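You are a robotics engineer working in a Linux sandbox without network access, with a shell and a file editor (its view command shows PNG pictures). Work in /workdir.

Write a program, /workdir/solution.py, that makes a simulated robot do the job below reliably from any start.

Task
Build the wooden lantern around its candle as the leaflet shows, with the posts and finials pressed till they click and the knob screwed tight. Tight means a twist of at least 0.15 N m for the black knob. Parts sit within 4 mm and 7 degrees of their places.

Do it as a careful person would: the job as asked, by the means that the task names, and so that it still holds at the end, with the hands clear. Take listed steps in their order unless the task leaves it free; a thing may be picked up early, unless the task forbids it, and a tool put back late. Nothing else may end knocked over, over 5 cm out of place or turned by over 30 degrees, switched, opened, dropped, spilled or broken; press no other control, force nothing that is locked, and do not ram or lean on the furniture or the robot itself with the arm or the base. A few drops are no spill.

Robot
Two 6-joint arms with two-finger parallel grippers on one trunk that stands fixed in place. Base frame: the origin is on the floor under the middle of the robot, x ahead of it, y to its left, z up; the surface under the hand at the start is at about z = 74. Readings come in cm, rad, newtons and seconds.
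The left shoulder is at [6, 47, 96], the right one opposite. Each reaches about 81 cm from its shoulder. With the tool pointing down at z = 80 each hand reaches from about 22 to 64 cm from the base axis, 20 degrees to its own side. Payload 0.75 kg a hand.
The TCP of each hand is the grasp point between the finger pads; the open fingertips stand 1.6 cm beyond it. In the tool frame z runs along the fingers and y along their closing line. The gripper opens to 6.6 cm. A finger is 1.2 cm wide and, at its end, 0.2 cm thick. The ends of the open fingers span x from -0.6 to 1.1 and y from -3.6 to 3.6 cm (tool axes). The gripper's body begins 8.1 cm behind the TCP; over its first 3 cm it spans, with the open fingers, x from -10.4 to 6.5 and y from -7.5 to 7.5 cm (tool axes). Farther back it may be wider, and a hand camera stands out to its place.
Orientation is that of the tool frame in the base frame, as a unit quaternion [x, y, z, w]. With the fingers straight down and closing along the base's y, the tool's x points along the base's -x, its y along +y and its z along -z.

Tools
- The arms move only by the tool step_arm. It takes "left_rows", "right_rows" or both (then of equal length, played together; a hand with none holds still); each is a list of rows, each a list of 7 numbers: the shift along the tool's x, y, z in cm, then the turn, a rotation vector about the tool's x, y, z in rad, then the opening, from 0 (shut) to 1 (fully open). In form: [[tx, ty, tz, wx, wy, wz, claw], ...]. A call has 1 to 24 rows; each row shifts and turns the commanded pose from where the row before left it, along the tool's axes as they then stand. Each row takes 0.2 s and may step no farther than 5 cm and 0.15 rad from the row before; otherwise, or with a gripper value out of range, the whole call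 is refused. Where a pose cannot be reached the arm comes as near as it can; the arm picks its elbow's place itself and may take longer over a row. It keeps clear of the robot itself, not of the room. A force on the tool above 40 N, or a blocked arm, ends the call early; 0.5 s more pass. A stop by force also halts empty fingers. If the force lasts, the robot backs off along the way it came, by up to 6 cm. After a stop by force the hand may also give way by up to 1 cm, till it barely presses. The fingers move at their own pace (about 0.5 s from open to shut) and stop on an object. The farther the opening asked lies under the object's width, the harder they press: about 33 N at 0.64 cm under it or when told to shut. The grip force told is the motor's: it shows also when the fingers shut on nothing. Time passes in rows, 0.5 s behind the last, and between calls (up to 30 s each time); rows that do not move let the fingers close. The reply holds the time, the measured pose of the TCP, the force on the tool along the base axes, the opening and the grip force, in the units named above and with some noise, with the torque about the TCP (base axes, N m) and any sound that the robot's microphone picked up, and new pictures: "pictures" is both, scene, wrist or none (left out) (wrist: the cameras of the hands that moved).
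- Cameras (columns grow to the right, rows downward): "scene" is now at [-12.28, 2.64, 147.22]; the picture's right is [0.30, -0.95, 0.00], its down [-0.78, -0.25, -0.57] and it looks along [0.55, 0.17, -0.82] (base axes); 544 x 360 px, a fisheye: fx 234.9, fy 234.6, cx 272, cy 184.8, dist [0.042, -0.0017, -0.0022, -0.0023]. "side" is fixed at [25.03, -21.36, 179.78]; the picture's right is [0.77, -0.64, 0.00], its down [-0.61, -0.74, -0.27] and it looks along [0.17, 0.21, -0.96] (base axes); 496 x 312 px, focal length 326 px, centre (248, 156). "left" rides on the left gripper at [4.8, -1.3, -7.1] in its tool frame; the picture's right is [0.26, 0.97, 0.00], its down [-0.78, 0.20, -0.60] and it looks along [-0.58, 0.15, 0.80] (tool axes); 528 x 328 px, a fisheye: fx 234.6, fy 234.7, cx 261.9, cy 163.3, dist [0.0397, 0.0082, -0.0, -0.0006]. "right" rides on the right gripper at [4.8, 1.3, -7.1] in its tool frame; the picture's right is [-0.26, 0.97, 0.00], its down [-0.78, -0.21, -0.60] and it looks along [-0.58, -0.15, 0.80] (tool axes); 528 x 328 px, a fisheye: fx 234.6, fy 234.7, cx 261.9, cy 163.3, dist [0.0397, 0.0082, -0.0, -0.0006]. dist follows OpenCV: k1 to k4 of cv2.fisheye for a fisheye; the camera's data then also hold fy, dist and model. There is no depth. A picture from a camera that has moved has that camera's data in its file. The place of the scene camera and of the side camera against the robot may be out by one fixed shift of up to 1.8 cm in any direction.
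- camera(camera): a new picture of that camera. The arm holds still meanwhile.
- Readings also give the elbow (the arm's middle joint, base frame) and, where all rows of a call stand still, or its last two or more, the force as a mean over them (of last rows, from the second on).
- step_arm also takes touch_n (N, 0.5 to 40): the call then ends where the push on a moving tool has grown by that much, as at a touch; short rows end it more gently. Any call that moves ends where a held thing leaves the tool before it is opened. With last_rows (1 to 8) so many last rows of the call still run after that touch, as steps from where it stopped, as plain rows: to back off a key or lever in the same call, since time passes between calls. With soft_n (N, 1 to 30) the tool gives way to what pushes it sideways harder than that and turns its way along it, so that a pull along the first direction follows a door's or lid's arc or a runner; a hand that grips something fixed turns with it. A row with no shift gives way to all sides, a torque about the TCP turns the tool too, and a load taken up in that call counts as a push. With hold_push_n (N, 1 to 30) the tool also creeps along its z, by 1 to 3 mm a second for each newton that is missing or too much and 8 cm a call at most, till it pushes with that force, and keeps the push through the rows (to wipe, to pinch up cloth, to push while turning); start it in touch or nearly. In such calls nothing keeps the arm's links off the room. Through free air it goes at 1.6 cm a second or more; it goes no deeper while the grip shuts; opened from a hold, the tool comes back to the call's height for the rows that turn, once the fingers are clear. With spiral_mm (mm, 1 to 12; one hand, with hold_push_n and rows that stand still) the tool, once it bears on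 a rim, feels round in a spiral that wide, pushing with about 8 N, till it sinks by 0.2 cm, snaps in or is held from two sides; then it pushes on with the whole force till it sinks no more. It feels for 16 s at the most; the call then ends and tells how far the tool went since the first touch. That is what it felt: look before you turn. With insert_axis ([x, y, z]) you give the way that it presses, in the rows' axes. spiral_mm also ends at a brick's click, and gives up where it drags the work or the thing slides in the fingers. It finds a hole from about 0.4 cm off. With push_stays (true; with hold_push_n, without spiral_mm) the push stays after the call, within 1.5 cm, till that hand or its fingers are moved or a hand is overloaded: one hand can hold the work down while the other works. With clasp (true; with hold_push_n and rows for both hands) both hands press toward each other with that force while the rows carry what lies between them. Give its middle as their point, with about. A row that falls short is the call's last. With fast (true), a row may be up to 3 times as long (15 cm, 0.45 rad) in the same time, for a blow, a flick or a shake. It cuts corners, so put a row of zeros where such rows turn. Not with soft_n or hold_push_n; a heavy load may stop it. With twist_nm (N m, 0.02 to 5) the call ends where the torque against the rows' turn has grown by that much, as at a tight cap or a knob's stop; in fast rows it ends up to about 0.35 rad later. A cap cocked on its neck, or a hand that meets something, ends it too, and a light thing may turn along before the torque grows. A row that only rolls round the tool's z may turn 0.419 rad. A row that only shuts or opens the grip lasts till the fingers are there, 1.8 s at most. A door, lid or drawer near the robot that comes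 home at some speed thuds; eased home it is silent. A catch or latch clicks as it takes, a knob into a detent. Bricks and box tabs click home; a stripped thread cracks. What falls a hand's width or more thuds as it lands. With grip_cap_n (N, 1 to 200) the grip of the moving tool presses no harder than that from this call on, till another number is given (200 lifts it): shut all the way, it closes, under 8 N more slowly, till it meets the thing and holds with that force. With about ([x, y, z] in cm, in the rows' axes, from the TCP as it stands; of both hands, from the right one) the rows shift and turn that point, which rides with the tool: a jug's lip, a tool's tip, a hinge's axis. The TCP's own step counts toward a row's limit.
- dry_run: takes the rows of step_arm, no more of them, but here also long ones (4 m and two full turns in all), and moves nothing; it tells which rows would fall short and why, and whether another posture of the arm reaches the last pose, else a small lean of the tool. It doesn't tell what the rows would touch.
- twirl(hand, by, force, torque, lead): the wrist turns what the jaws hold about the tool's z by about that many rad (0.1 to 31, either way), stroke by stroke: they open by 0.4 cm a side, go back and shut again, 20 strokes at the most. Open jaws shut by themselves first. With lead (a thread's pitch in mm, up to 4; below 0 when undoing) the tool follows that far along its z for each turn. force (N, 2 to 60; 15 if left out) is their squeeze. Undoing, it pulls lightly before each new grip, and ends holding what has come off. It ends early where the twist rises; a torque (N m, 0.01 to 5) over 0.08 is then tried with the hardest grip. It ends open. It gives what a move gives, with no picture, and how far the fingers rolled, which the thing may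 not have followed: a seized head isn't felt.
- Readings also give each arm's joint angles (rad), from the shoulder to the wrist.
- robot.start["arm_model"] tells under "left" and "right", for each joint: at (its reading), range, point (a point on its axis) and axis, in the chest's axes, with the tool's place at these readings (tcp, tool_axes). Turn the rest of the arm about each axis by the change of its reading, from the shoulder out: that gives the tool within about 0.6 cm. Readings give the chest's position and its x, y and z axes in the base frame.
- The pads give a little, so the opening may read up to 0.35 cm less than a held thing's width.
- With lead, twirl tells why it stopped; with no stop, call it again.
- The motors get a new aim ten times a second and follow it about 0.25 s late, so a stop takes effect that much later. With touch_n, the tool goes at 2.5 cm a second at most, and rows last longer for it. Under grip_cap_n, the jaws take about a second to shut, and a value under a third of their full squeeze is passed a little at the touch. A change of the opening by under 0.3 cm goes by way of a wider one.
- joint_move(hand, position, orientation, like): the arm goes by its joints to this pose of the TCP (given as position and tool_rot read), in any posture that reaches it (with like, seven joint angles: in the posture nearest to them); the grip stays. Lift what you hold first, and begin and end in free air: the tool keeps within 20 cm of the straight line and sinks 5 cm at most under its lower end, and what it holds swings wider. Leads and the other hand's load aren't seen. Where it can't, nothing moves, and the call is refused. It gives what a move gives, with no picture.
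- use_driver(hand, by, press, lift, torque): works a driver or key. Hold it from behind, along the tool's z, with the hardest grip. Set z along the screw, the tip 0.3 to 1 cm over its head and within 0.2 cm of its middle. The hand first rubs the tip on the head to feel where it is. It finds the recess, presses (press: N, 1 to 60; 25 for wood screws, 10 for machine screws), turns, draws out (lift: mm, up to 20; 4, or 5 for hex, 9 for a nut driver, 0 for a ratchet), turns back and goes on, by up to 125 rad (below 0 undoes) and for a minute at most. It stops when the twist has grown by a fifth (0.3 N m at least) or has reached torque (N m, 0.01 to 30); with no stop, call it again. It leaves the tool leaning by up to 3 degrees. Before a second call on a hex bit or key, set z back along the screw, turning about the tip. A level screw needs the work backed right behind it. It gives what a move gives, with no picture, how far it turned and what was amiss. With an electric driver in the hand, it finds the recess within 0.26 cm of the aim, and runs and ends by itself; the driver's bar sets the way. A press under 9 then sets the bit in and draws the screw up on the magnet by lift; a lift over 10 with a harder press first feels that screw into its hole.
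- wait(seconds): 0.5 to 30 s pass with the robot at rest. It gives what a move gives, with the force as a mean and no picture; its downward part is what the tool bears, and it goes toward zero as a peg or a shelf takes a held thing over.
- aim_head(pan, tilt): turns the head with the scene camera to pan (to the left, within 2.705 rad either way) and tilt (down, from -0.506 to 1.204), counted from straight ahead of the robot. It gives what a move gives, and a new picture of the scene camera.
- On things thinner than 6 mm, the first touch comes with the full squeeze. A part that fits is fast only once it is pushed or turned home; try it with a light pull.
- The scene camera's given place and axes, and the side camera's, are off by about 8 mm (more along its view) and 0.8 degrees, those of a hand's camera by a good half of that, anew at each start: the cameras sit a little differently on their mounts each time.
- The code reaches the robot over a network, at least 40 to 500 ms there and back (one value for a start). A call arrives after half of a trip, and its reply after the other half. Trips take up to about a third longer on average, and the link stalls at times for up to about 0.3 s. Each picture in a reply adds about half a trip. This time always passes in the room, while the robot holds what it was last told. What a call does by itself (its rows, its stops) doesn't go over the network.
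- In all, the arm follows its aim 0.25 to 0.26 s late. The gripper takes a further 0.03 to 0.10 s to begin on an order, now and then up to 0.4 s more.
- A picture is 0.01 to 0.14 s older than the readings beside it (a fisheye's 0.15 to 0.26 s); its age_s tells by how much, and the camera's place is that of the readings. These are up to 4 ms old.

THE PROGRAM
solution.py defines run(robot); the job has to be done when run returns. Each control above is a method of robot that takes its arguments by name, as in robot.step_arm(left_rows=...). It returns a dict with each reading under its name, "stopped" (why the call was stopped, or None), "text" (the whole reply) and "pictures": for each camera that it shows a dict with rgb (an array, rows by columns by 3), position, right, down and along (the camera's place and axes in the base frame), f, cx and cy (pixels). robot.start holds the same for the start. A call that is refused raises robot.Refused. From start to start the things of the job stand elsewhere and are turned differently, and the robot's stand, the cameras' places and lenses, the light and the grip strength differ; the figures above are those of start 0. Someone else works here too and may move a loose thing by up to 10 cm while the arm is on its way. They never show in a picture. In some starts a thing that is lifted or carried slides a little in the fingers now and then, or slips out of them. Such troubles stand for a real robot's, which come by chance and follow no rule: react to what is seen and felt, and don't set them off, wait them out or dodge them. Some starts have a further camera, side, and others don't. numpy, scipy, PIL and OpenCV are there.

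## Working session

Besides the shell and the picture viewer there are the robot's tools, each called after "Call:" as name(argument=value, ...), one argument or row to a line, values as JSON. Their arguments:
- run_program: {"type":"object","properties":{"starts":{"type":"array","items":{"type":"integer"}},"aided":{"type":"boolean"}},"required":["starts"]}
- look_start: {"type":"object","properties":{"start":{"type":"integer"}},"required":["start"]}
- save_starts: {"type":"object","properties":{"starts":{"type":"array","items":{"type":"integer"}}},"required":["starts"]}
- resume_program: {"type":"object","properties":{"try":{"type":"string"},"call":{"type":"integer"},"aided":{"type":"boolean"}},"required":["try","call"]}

Start 0 reads:
time: 0.0
left_position: [33.49, 11.04, 98.46]
left_tool_rot: [0.002, 1.0, 0.007, -0.005]
left_ft_force: [-0.3, 1.0, -0.1]
left_torque: [-0.02, -0.03, 0.02]
left_finger_gap: 6.61
left_finger_force: 0.1
left_joint angles: [0.918, 0.349, 0.0, 1.346, 0.0, 1.464, 0.913]
left_elbow: [15.75, 34.58, 122.28]
right_position: [36.0, -21.13, 105.91]
right_tool_rot: [-0.002, 1.0, -0.005, -0.005]
right_ft_force: [0.0, 0.5, -0.3]
right_torque: [-0.04, 0.04, 0.01]
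right_finger_gap: 6.61
right_finger_force: 0.1
right_joint angles: [0.712, 0.134, 0.0, 1.403, 0.0, 1.618, 0.707]
right_elbow: [13.57, -40.4, 124.96]
chest position: [0.01, -0.01, 96.01]
chest axes: [[1.0, 0.0, 0.0], [0.0, 1.0, 0.0], [0.0, 0.0, 1.0]]
head pan, tilt: [0.304, 0.962]
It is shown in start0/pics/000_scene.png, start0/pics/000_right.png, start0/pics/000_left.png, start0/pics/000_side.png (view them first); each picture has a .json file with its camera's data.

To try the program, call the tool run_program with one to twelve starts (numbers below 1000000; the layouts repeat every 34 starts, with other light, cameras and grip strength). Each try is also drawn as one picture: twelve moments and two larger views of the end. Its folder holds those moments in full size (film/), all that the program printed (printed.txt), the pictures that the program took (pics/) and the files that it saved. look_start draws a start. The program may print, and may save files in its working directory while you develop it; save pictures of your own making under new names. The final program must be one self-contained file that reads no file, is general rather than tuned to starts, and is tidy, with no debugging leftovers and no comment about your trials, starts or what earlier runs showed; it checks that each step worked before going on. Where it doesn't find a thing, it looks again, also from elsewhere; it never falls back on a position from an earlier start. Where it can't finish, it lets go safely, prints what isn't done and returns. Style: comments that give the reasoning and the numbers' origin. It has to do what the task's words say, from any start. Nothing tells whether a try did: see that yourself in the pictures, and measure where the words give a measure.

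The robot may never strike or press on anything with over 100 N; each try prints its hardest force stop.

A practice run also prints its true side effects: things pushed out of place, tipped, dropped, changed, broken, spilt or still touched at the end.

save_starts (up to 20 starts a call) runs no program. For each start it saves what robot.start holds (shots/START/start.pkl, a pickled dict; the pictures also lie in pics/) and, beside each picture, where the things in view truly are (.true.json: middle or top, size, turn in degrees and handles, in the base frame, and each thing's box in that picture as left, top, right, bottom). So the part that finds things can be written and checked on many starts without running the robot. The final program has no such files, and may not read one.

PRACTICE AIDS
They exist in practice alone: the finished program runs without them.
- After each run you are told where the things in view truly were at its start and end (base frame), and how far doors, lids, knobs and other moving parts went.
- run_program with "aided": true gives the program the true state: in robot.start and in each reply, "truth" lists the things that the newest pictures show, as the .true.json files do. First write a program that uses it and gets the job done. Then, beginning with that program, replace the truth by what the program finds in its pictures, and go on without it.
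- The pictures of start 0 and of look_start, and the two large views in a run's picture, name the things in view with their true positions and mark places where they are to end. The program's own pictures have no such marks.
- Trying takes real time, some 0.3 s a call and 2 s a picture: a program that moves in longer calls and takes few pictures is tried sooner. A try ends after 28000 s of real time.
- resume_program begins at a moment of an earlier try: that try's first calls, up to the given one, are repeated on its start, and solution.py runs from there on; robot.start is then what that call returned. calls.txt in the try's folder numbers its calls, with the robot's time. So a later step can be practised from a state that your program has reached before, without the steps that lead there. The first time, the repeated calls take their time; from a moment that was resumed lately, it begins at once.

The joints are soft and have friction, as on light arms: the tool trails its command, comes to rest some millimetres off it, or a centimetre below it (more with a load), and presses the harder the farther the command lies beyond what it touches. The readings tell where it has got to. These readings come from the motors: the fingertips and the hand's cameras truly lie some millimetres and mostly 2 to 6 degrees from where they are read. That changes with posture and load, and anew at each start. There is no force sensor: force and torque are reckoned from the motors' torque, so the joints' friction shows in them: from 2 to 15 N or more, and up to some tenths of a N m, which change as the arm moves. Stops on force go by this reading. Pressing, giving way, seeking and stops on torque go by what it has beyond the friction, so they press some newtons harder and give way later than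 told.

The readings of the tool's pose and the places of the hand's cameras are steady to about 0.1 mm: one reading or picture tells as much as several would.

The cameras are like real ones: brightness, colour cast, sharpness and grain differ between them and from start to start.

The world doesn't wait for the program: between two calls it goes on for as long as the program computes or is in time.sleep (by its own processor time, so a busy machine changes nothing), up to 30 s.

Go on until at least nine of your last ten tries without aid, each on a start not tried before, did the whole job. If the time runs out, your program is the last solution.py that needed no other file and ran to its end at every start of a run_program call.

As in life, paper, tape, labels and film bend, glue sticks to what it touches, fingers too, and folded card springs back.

```bash
cd /workdir; ls -laR . | head -60; for f in start0/pics/*.json; do echo $f; cat $f; echo; done; nproc; free -g; python3 -c "import numpy, scipy, cv2, PIL; print(numpy.__version__, scipy.__version__, cv2.__version__, PIL.__version__)"; python3 --version; pip list 2>/dev/null
```

```text
.:
total 16
drwxr-xr-x  4 agent agent 4096 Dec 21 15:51 .
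drwxr-xr-x 22 root  root  4096 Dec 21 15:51 ..
drwxr-xr-x  2 agent agent 4096 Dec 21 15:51 pics
drwxr-xr-x  3 agent agent 4096 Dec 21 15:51 start0

./pics:
total 8
drwxr-xr-x 2 agent agent 4096 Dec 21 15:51 .
drwxr-xr-x 4 agent agent 4096 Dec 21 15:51 ..

./start0:
total 12
drwxr-xr-x 3 agent agent 4096 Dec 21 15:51 .
drwxr-xr-x 4 agent agent 4096 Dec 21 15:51 ..
drwxr-xr-x 2 agent agent 4096 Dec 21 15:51 pics

./start0/pics:
total 1032
drwxr-xr-x 2 agent agent   4096 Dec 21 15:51 .
drwxr-xr-x 3 agent agent   4096 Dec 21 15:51 ..
-rw-r--r-- 1 agent agent    268 Jan  1  1970 000_left.json
-rw-r--r-- 1 agent agent 251251 Jan  1  1970 000_left.png
-rw-r--r-- 1 agent agent    270 Jan  1  1970 000_right.json
-rw-r--r-- 1 agent agent 251710 Jan  1  1970 000_right.png
-rw-r--r-- 1 agent agent    272 Jan  1  1970 000_scene.json
-rw-r--r-- 1 agent agent 285022 Jan  1  1970 000_scene.png
-rw-r--r-- 1 agent agent    197 Jan  1  1970 000_side.json
-rw-r--r-- 1 agent agent 235797 Jan  1  1970 000_side.png
start0/pics/000_left.json
{"position": [28.84, 9.76, 105.57], "right": [-0.2521, 0.9675, 0.0158], "down": [0.7824, 0.1941, 0.5917], "along": [0.5694, 0.1616, -0.806], "f": 234.6, "cx": 261.9, "cy": 163.3, "fy": 234.7, "dist": [0.0397, 0.0082, -0.0, -0.0006], "model": "fisheye", "age_s": 0.187}
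start0/pics/000_right.json
{"position": [31.3, -19.79, 113.0], "right": [0.2522, 0.9676, -0.0134], "down": [0.7827, -0.1959, 0.5908], "along": [0.569, -0.1594, -0.8067], "f": 234.6, "cx": 261.9, "cy": 163.3, "fy": 234.7, "dist": [0.0397, 0.0082, -0.0, -0.0006], "model": "fisheye", "age_s": 0.174}
start0/pics/000_scene.json
{"position": [-12.28, 2.64, 147.22], "right": [0.2998, -0.954, 0.0], "down": [-0.7824, -0.2459, -0.5721], "along": [0.5458, 0.1715, -0.8202], "f": 234.9, "cx": 272.0, "cy": 184.8, "fy": 234.6, "dist": [0.042, -0.0017, -0.0022, -0.0023], "model": "fisheye", "age_s": 0.214}
start0/pics/000_side.json
{"position": [25.03, -21.36, 179.78], "right": [0.7694, -0.6388, 0.0], "down": [-0.6145, -0.7401, -0.2733], "along": [0.1746, 0.2103, -0.9619], "f": 325.9, "cx": 248.0, "cy": 156.0, "age_s": 0.093}
2
               total        used        free      shared  buff/cache   available
Mem:               3           0           3           0           0           3
Swap:              0           0           0
2.3.5 1.16.1 4.12.0 12.3.0
Python 3.13.15
```

View /workdir/start0/pics/000_scene.png

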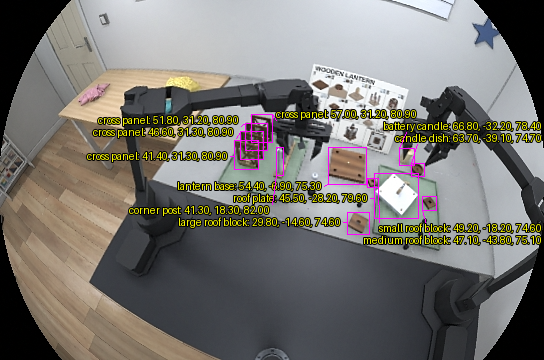

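View /workdir/start0/pics/000_right.png

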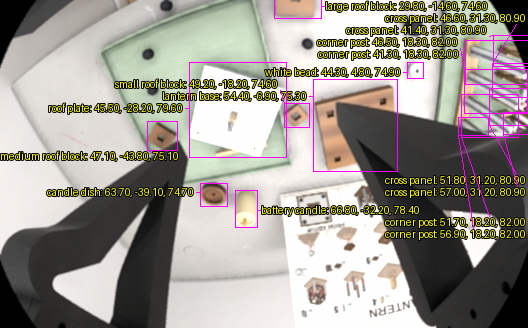

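View /workdir/start0/pics/000_left.png

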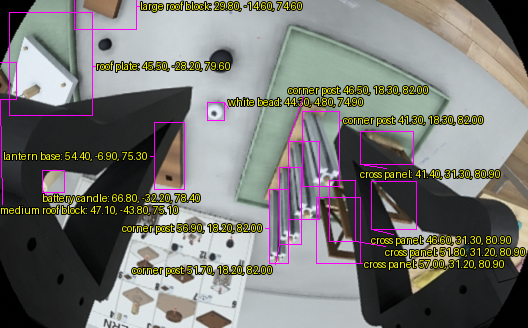

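View /workdir/start0/pics/000_side.png

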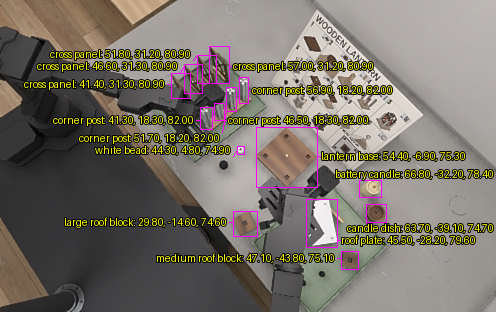

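Call:
save_starts(
  starts=[0,1,2,3,4,5,6,7,8,9,10,11,12,13,14,15,16,17,18,19],
)

```text
shots/0: start.pkl, pics/000_scene.true.json, pics/000_right.true.json, pics/000_left.true.json, pics/000_side.true.json
shots/1: start.pkl, pics/000_scene.true.json, pics/000_right.true.json, pics/000_left.true.json, pics/000_side.true.json
shots/2: start.pkl, pics/000_scene.true.json, pics/000_right.true.json, pics/000_left.true.json, pics/000_side.true.json
shots/3: start.pkl, pics/000_scene.true.json, pics/000_right.true.json, pics/000_left.true.json, pics/000_side.true.json
shots/4: start.pkl, pics/000_scene.true.json, pics/000_right.true.json, pics/000_left.true.json, pics/000_side.true.json
shots/5: start.pkl, pics/000_scene.true.json, pics/000_right.true.json, pics/000_left.true.json, pics/000_side.true.json
shots/6: start.pkl, pics/000_scene.true.json, pics/000_right.true.json, pics/000_left.true.json, pics/000_side.true.json
shots/7: start.pkl, pics/000_scene.true.json, pics/000_right.true.json, pics/000_left.true.json, pics/000_side.true.json
shots/8: start.pkl, pics/000_scene.true.json, pics/000_right.true.json, pics/000_left.true.json, pics/000_side.true.json
shots/9: start.pkl, pics/000_scene.true.json, pics/000_right.true.json, pics/000_left.true.json, pics/000_side.true.json
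shots/10: start.pkl, pics/000_scene.true.json, pics/000_right.true.json, pics/000_left.true.json, pics/000_side.true.json
shots/11: start.pkl, pics/000_scene.true.json, pics/000_right.true.json, pics/000_left.true.json, pics/000_side.true.json
shots/12: start.pkl, pics/000_scene.true.json, pics/000_right.true.json, pics/000_left.true.json, pics/000_side.true.json
shots/13: start.pkl, pics/000_scene.true.json, pics/000_right.true.json, pics/000_left.true.json, pics/000_side.true.json
shots/14: start.pkl, pics/000_scene.true.json, pics/000_right.true.json, pics/000_left.true.json, pics/000_side.true.json
shots/15: start.pkl, pics/000_scene.true.json, pics/000_right.true.json, pics/000_left.true.json, pics/000_side.true.json
shots/16: start.pkl, pics/000_scene.true.json, pics/000_right.true.json, pics/000_left.true.json, pics/000_side.true.json
shots/17: start.pkl, pics/000_scene.true.json, pics/000_right.true.json, pics/000_left.true.json, pics/000_side.true.json
shots/18: start.pkl, pics/000_scene.true.json, pics/000_right.true.json, pics/000_left.true.json, pics/000_side.true.json
shots/19: start.pkl, pics/000_scene.true.json, pics/000_right.true.json, pics/000_left.true.json, pics/000_side.true.json
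```

Call:
save_starts(
  starts=[20,21,22,23,24,25,26,27,28,29,30,31,32,33],
)

```text
shots/20: start.pkl, pics/000_scene.true.json, pics/000_right.true.json, pics/000_left.true.json, pics/000_side.true.json
shots/21: start.pkl, pics/000_scene.true.json, pics/000_right.true.json, pics/000_left.true.json, pics/000_side.true.json
shots/22: start.pkl, pics/000_scene.true.json, pics/000_right.true.json, pics/000_left.true.json, pics/000_side.true.json
shots/23: start.pkl, pics/000_scene.true.json, pics/000_right.true.json, pics/000_left.true.json, pics/000_side.true.json
shots/24: start.pkl, pics/000_scene.true.json, pics/000_right.true.json, pics/000_left.true.json, pics/000_side.true.json
shots/25: start.pkl, pics/000_scene.true.json, pics/000_right.true.json, pics/000_left.true.json, pics/000_side.true.json
shots/26: start.pkl, pics/000_scene.true.json, pics/000_right.true.json, pics/000_left.true.json, pics/000_side.true.json
shots/27: start.pkl, pics/000_scene.true.json, pics/000_right.true.json, pics/000_left.true.json, pics/000_side.true.json
shots/28: start.pkl, pics/000_scene.true.json, pics/000_right.true.json, pics/000_left.true.json, pics/000_side.true.json
shots/29: start.pkl, pics/000_scene.true.json, pics/000_right.true.json, pics/000_left.true.json, pics/000_side.true.json
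shots/30: start.pkl, pics/000_scene.true.json, pics/000_right.true.json, pics/000_left.true.json, pics/000_side.true.json
shots/31: start.pkl, pics/000_scene.true.json, pics/000_right.true.json, pics/000_left.true.json, pics/000_side.true.json
shots/32: start.pkl, pics/000_scene.true.json, pics/000_right.true.json, pics/000_left.true.json, pics/000_side.true.json
shots/33: start.pkl, pics/000_scene.true.json, pics/000_right.true.json, pics/000_left.true.json, pics/000_side.true.json
```

```bash
cd /workdir; ls -la shots/0 shots/0/pics; cat shots/0/pics/000_side.true.json; python3 -c "
import pickle
s=pickle.load(open('shots/0/start.pkl','rb'))
for k,v in s.items():
    if k=='pictures':
        for c,p in v.items(): print(c,{a:(b.shape if a=='rgb' else b) for a,b in p.items()})
    else: print(k,':',v)
"
```

```text
shots/0:
total 2060
drwxr-xr-x  3 agent agent    4096 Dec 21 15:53 .
drwxr-xr-x 36 agent agent    4096 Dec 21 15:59 ..
drwxr-xr-x  2 agent agent    4096 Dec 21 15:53 pics
-rw-r--r--  1 agent agent 2096302 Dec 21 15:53 start.pkl

shots/0/pics:
total 980
drwxr-xr-x 2 agent agent   4096 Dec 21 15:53 .
drwxr-xr-x 3 agent agent   4096 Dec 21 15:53 ..
-rw-r--r-- 1 agent agent    268 Jan  1  1970 000_left.json
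-rw-r--r-- 1 agent agent 232716 Jan  1  1970 000_left.png
-rw-r--r-- 1 agent agent   2584 Jan  1  1970 000_left.true.json
-rw-r--r-- 1 agent agent    270 Jan  1  1970 000_right.json
-rw-r--r-- 1 agent agent 230199 Jan  1  1970 000_right.png
-rw-r--r-- 1 agent agent   2639 Jan  1  1970 000_right.true.json
-rw-r--r-- 1 agent agent    272 Jan  1  1970 000_scene.json
-rw-r--r-- 1 agent agent 274056 Jan  1  1970 000_scene.png
-rw-r--r-- 1 agent agent   2537 Jan  1  1970 000_scene.true.json
-rw-r--r-- 1 agent agent    197 Jan  1  1970 000_side.json
-rw-r--r-- 1 agent agent 218202 Jan  1  1970 000_side.png
-rw-r--r-- 1 agent agent   2614 Jan  1  1970 000_side.true.json
{"time_s": 0.0, "things": [{"name": "lantern base", "centre": [54.4, -6.9, 75.3], "size": [14.5, 14.5, 2.7], "yaw": -86.0, "tilt": 0, "foot_top_z": [74.0, 76.7], "box": [256, 127, 317, 187]}, {"name": "candle dish", "centre": [63.7, -39.1, 74.7], "size": [5.8, 5.8, 1.5], "yaw": -91.0, "tilt": 0, "foot_top_z": [74.0, 75.5], "box": [366, 204, 386, 222]}, {"name": "battery candle", "centre": [66.8, -32.2, 78.4], "size": [4.4, 4.4, 8.9], "yaw": -176.0, "tilt": 0, "foot_top_z": [74.0, 82.9], "box": [359, 180, 381, 197]}, {"name": "cross panel", "centre": [41.4, 31.3, 80.9], "size": [8.6, 0.5, 12.8], "yaw": -91.0, "tilt": 0, "foot_top_z": [74.5, 87.3], "box": [171, 73, 190, 98]}, {"name": "cross panel", "centre": [46.6, 31.3, 80.9], "size": [8.6, 0.5, 12.8], "yaw": -91.0, "tilt": 0, "foot_top_z": [74.5, 87.3], "box": [184, 64, 202, 93]}, {"name": "cross panel", "centre": [51.8, 31.2, 80.9], "size": [8.6, 0.5, 12.8], "yaw": -91.0, "tilt": 0, "foot_top_z": [74.5, 87.3], "box": [197, 55, 216, 83]}, {"name": "cross panel", "centre": [57.0, 31.2, 80.9], "size": [8.6, 0.5, 12.8], "yaw": -91.0, "tilt": 0, "foot_top_z": [74.5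, 87.3], "box": [209, 46, 229, 83]}, {"name": "roof plate", "centre": [45.5, -28.2, 79.6], "size": [13.2, 13.2, 7.8], "yaw": -32.0, "tilt": 1, "foot_top_z": [75.5, 83.6], "box": [306, 199, 337, 247]}, {"name": "large roof block", "centre": [29.8, -14.6, 74.6], "size": [5.8, 5.8, 1.2], "yaw": 75.0, "tilt": 0, "foot_top_z": [74.0, 75.2], "box": [233, 211, 257, 236]}, {"name": "medium roof block", "centre": [47.1, -43.8, 75.1], "size": [4.5, 4.5, 1.2], "yaw": -52.0, "tilt": 0, "foot_top_z": [74.5, 75.7], "box": [341, 251, 358, 269]}, {"name": "small roof block", "centre": [49.2, -18.2, 74.6], "size": [3.2, 3.2, 1.2], "yaw": 28.0, "tilt": 0, "foot_top_z": [74.0, 75.2]}, {"name": "white bead", "centre": [44.3, 4.8, 74.9], "size": [2.5, 2.3, 1.8], "yaw": 149.0, "tilt": 0, "foot_top_z": [74.0, 75.8], "box": [237, 146, 244, 154]}, {"name": "corner post", "centre": [41.3, 18.3, 82.0], "size": [2.0, 2.0, 15.0], "yaw": -91.0, "tilt": 0, "foot_top_z": [74.5, 89.5], "box": [200, 107, 212, 129]}, {"name": "corner post", "centre": [46.5, 18.3, 82.0], "size": [2.0, 2.0, 15.0], "yaw": -91.0, "tilt": 0, "foot_top_z": [74.5, 89.5], "box": [214, 103, 224, 120]}, {"name": "corner post", "centre": [51.7, 18.2, 82.0], "size": [2.0, 2.0, 15.0], "yaw": -91.0, "tilt": 0, "foot_top_z": [74.5, 89.5], "box": [226, 87, 236, 111]}, {"name": "corner post", "centre": [56.9, 18.2, 82.0], "size": [2.0, 2.0, 15.0], "yaw": -91.0, "tilt": 0, "foot_top_z": [74.5, 89.5], "box": [239, 77, 248, 103]}]}stopped : None
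text : time: 0.0
left_position: [33.49, 11.04, 98.46]
left_tool_rot: [0.002, 1.0, 0.007, -0.005]
left_ft_force: [-0.3, 1.0, -0.1]
left_torque: [-0.02, -0.03, 0.02]
left_finger_gap: 6.61
left_finger_force: 0.1
left_joint angles: [0.918, 0.349, 0.0, 1.346, 0.0, 1.464, 0.913]
left_elbow: [15.75, 34.58, 122.28]
right_position: [36.0, -21.13, 105.91]
right_tool_rot: [-0.002, 1.0, -0.005, -0.005]
right_ft_force: [0.0, 0.5, -0.3]
right_torque: [-0.04, 0.04, 0.01]
right_finger_gap: 6.61
right_finger_force: 0.1
right_joint angles: [0.712, 0.134, 0.0, 1.403, 0.0, 1.618, 0.707]
right_elbow: [13.57, -40.4, 124.96]
chest position: [0.01, -0.01, 96.01]
chest axes: [[1.0, 0.0, 0.0], [0.0, 1.0, 0.0], [0.0, 0.0, 1.0]]
head pan, tilt: [0.304, 0.962]
time : 0.0
left_position : [33.49, 11.04, 98.46]
left_tool_rot : [0.002, 1.0, 0.007, -0.005]
left_ft_force : [-0.3, 1.0, -0.1]
left_torque : [-0.02, -0.03, 0.02]
left_finger_gap : 6.61
left_finger_force : 0.1
left_joint angles : [0.918, 0.349, 0.0, 1.346, 0.0, 1.464, 0.913]
left_elbow : [15.75, 34.58, 122.28]
right_position : [36.0, -21.13, 105.91]
right_tool_rot : [-0.002, 1.0, -0.005, -0.005]
right_ft_force : [0.0, 0.5, -0.3]
right_torque : [-0.04, 0.04, 0.01]
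right_finger_gap : 6.61
right_finger_force : 0.1
right_joint angles : [0.712, 0.134, 0.0, 1.403, 0.0, 1.618, 0.707]
right_elbow : [13.57, -40.4, 124.96]
chest position : [0.01, -0.01, 96.01]
chest axes : [[1.0, 0.0, 0.0], [0.0, 1.0, 0.0], [0.0, 0.0, 1.0]]
head pan, tilt : [0.304, 0.962]
scene {'position': array([-12.28,   2.64, 147.22]), 'right': array([ 0.2998, -0.954 ,  0.    ]), 'down': array([-0.7824, -0.2459, -0.5721]), 'along': array([ 0.5458,  0.1715, -0.8202]), 'f': 234.9, 'cx': 272.0, 'cy': 184.8, 'fy': 234.6, 'dist': array([ 0.042 , -0.0017, -0.0022, -0.0023]), 'model': 'fisheye', 'age_s': 0.214, 'rgb': (360, 544, 3)}
right {'position': array([ 31.3 , -19.79, 113.  ]), 'right': array([ 0.2522,  0.9676, -0.0134]), 'down': array([ 0.7827, -0.1959,  0.5908]), 'along': array([ 0.569 , -0.1594, -0.8067]), 'f': 234.6, 'cx': 261.9, 'cy': 163.3, 'fy': 234.7, 'dist': array([ 0.0397,  0.0082, -0.    , -0.0006]), 'model': 'fisheye', 'age_s': 0.174, 'rgb': (328, 528, 3)}
left {'position': array([ 28.84,   9.76, 105.57]), 'right': array([-0.2521,  0.9675,  0.0158]), 'down': array([0.7824, 0.1941, 0.5917]), 'along': array([ 0.5694,  0.1616, -0.806 ]), 'f': 234.6, 'cx': 261.9, 'cy': 163.3, 'fy': 234.7, 'dist': array([ 0.0397,  0.0082, -0.    , -0.0006]), 'model': 'fisheye', 'age_s': 0.187, 'rgb': (328, 528, 3)}
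side {'position': array([ 25.03, -21.36, 179.78]), 'right': array([ 0.7694, -0.6388,  0.    ]), 'down': array([-0.6145, -0.7401, -0.2733]), 'along': array([ 0.1746,  0.2103, -0.9619]), 'f': 325.9, 'cx': 248.0, 'cy': 156.0, 'age_s': 0.093, 'rgb': (312, 496, 3)}
arm_model : {'left': {'at': [0.91822, 0.34924, 0.0, 1.34565, -0.00035, 1.46485, 0.91368], 'range': [[-3.05433, 3.05433], [-1.81514, 1.22173], [0.0, 0.0], [0.03491, 3.10669], [-3.05433, 3.05433], [-1.8326, 2.19911], [-3.05433, 3.05433]], 'point': [[6.0, 47.0, -4.8], [6.0, 47.0, 0.0], [6.0, 47.0, 0.0], [15.63, 34.4, 26.15], [27.68, 18.63, 23.68], [33.71, 10.75, 22.44], [33.6, 10.9, 11.97]], 'axis': [[0.0, 0.0, -1.0], [0.7945, 0.6073, 0.0], [0.0, 0.0, 0.0], [0.7945, 0.6073, 0.0], [-0.6026, 0.7884, 0.1237], [0.7945, 0.6072, 0.0003], [0.0107, -0.0145, 0.9998]], 'slides': [False, False, False, False, False, False, False], 'tcp': [33.5, 11.04, 2.47], 'tool_axes': [[-0.9999, 0.0037, 0.01], [0.0039, 0.9999, 0.0145], [-0.0099, 0.0145, -0.9998]]}, 'right': {'at': [0.71157, 0.13509, 0.0, 1.40394, -0.00052, 1.61775, 0.70721], 'range': [[-3.05433, 3.05433], [-1.81514, 1.22173], [0.0, 0.0], [0.03491, 3.10669], [-3.05433, 3.05433], [-1.8326, 2.19911], [-3.05433, 3.05433]], 'point': [[6.0, -47.0, -4.81], [6.0, -47.0, 0.0], [6.0, -47.0, 0.0], [13.53, -40.51, 28.92], [28.67, -27.45, 29.56], [36.24, -20.93, 29.88], [36.12, -21.03, 19.4]], 'axis': [[0.0, 0.0, 1.0], [-0.6531, 0.7573, 0.0], [0.0, 0.0, 0.0], [-0.6531, 0.7573, 0.0], [0.7569, 0.6527, 0.0318], [-0.6531, 0.7573, -0.0006], [-0.0112, -0.0104, -0.9999]], 'slides': [False, False, False, False, False, False, False], 'tcp': [36.02, -21.13, 9.91], 'tool_axes': [[-0.9999, -0.0035, 0.0104], [-0.0036, 0.9999, -0.0103], [-0.0104, -0.0104, -0.9999]]}}
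```

```bash
cd /workdir; mkdir -p v; python3 -c "
from PIL import Image
for c in ['scene','side','left','right']:
    im=Image.open(f'shots/0/pics/000_{c}.png'); im.resize((im.width*3,im.height*3),Image.LANCZOS).save(f'v/s0_{c}.png')
"
```

```text
(no output)
```

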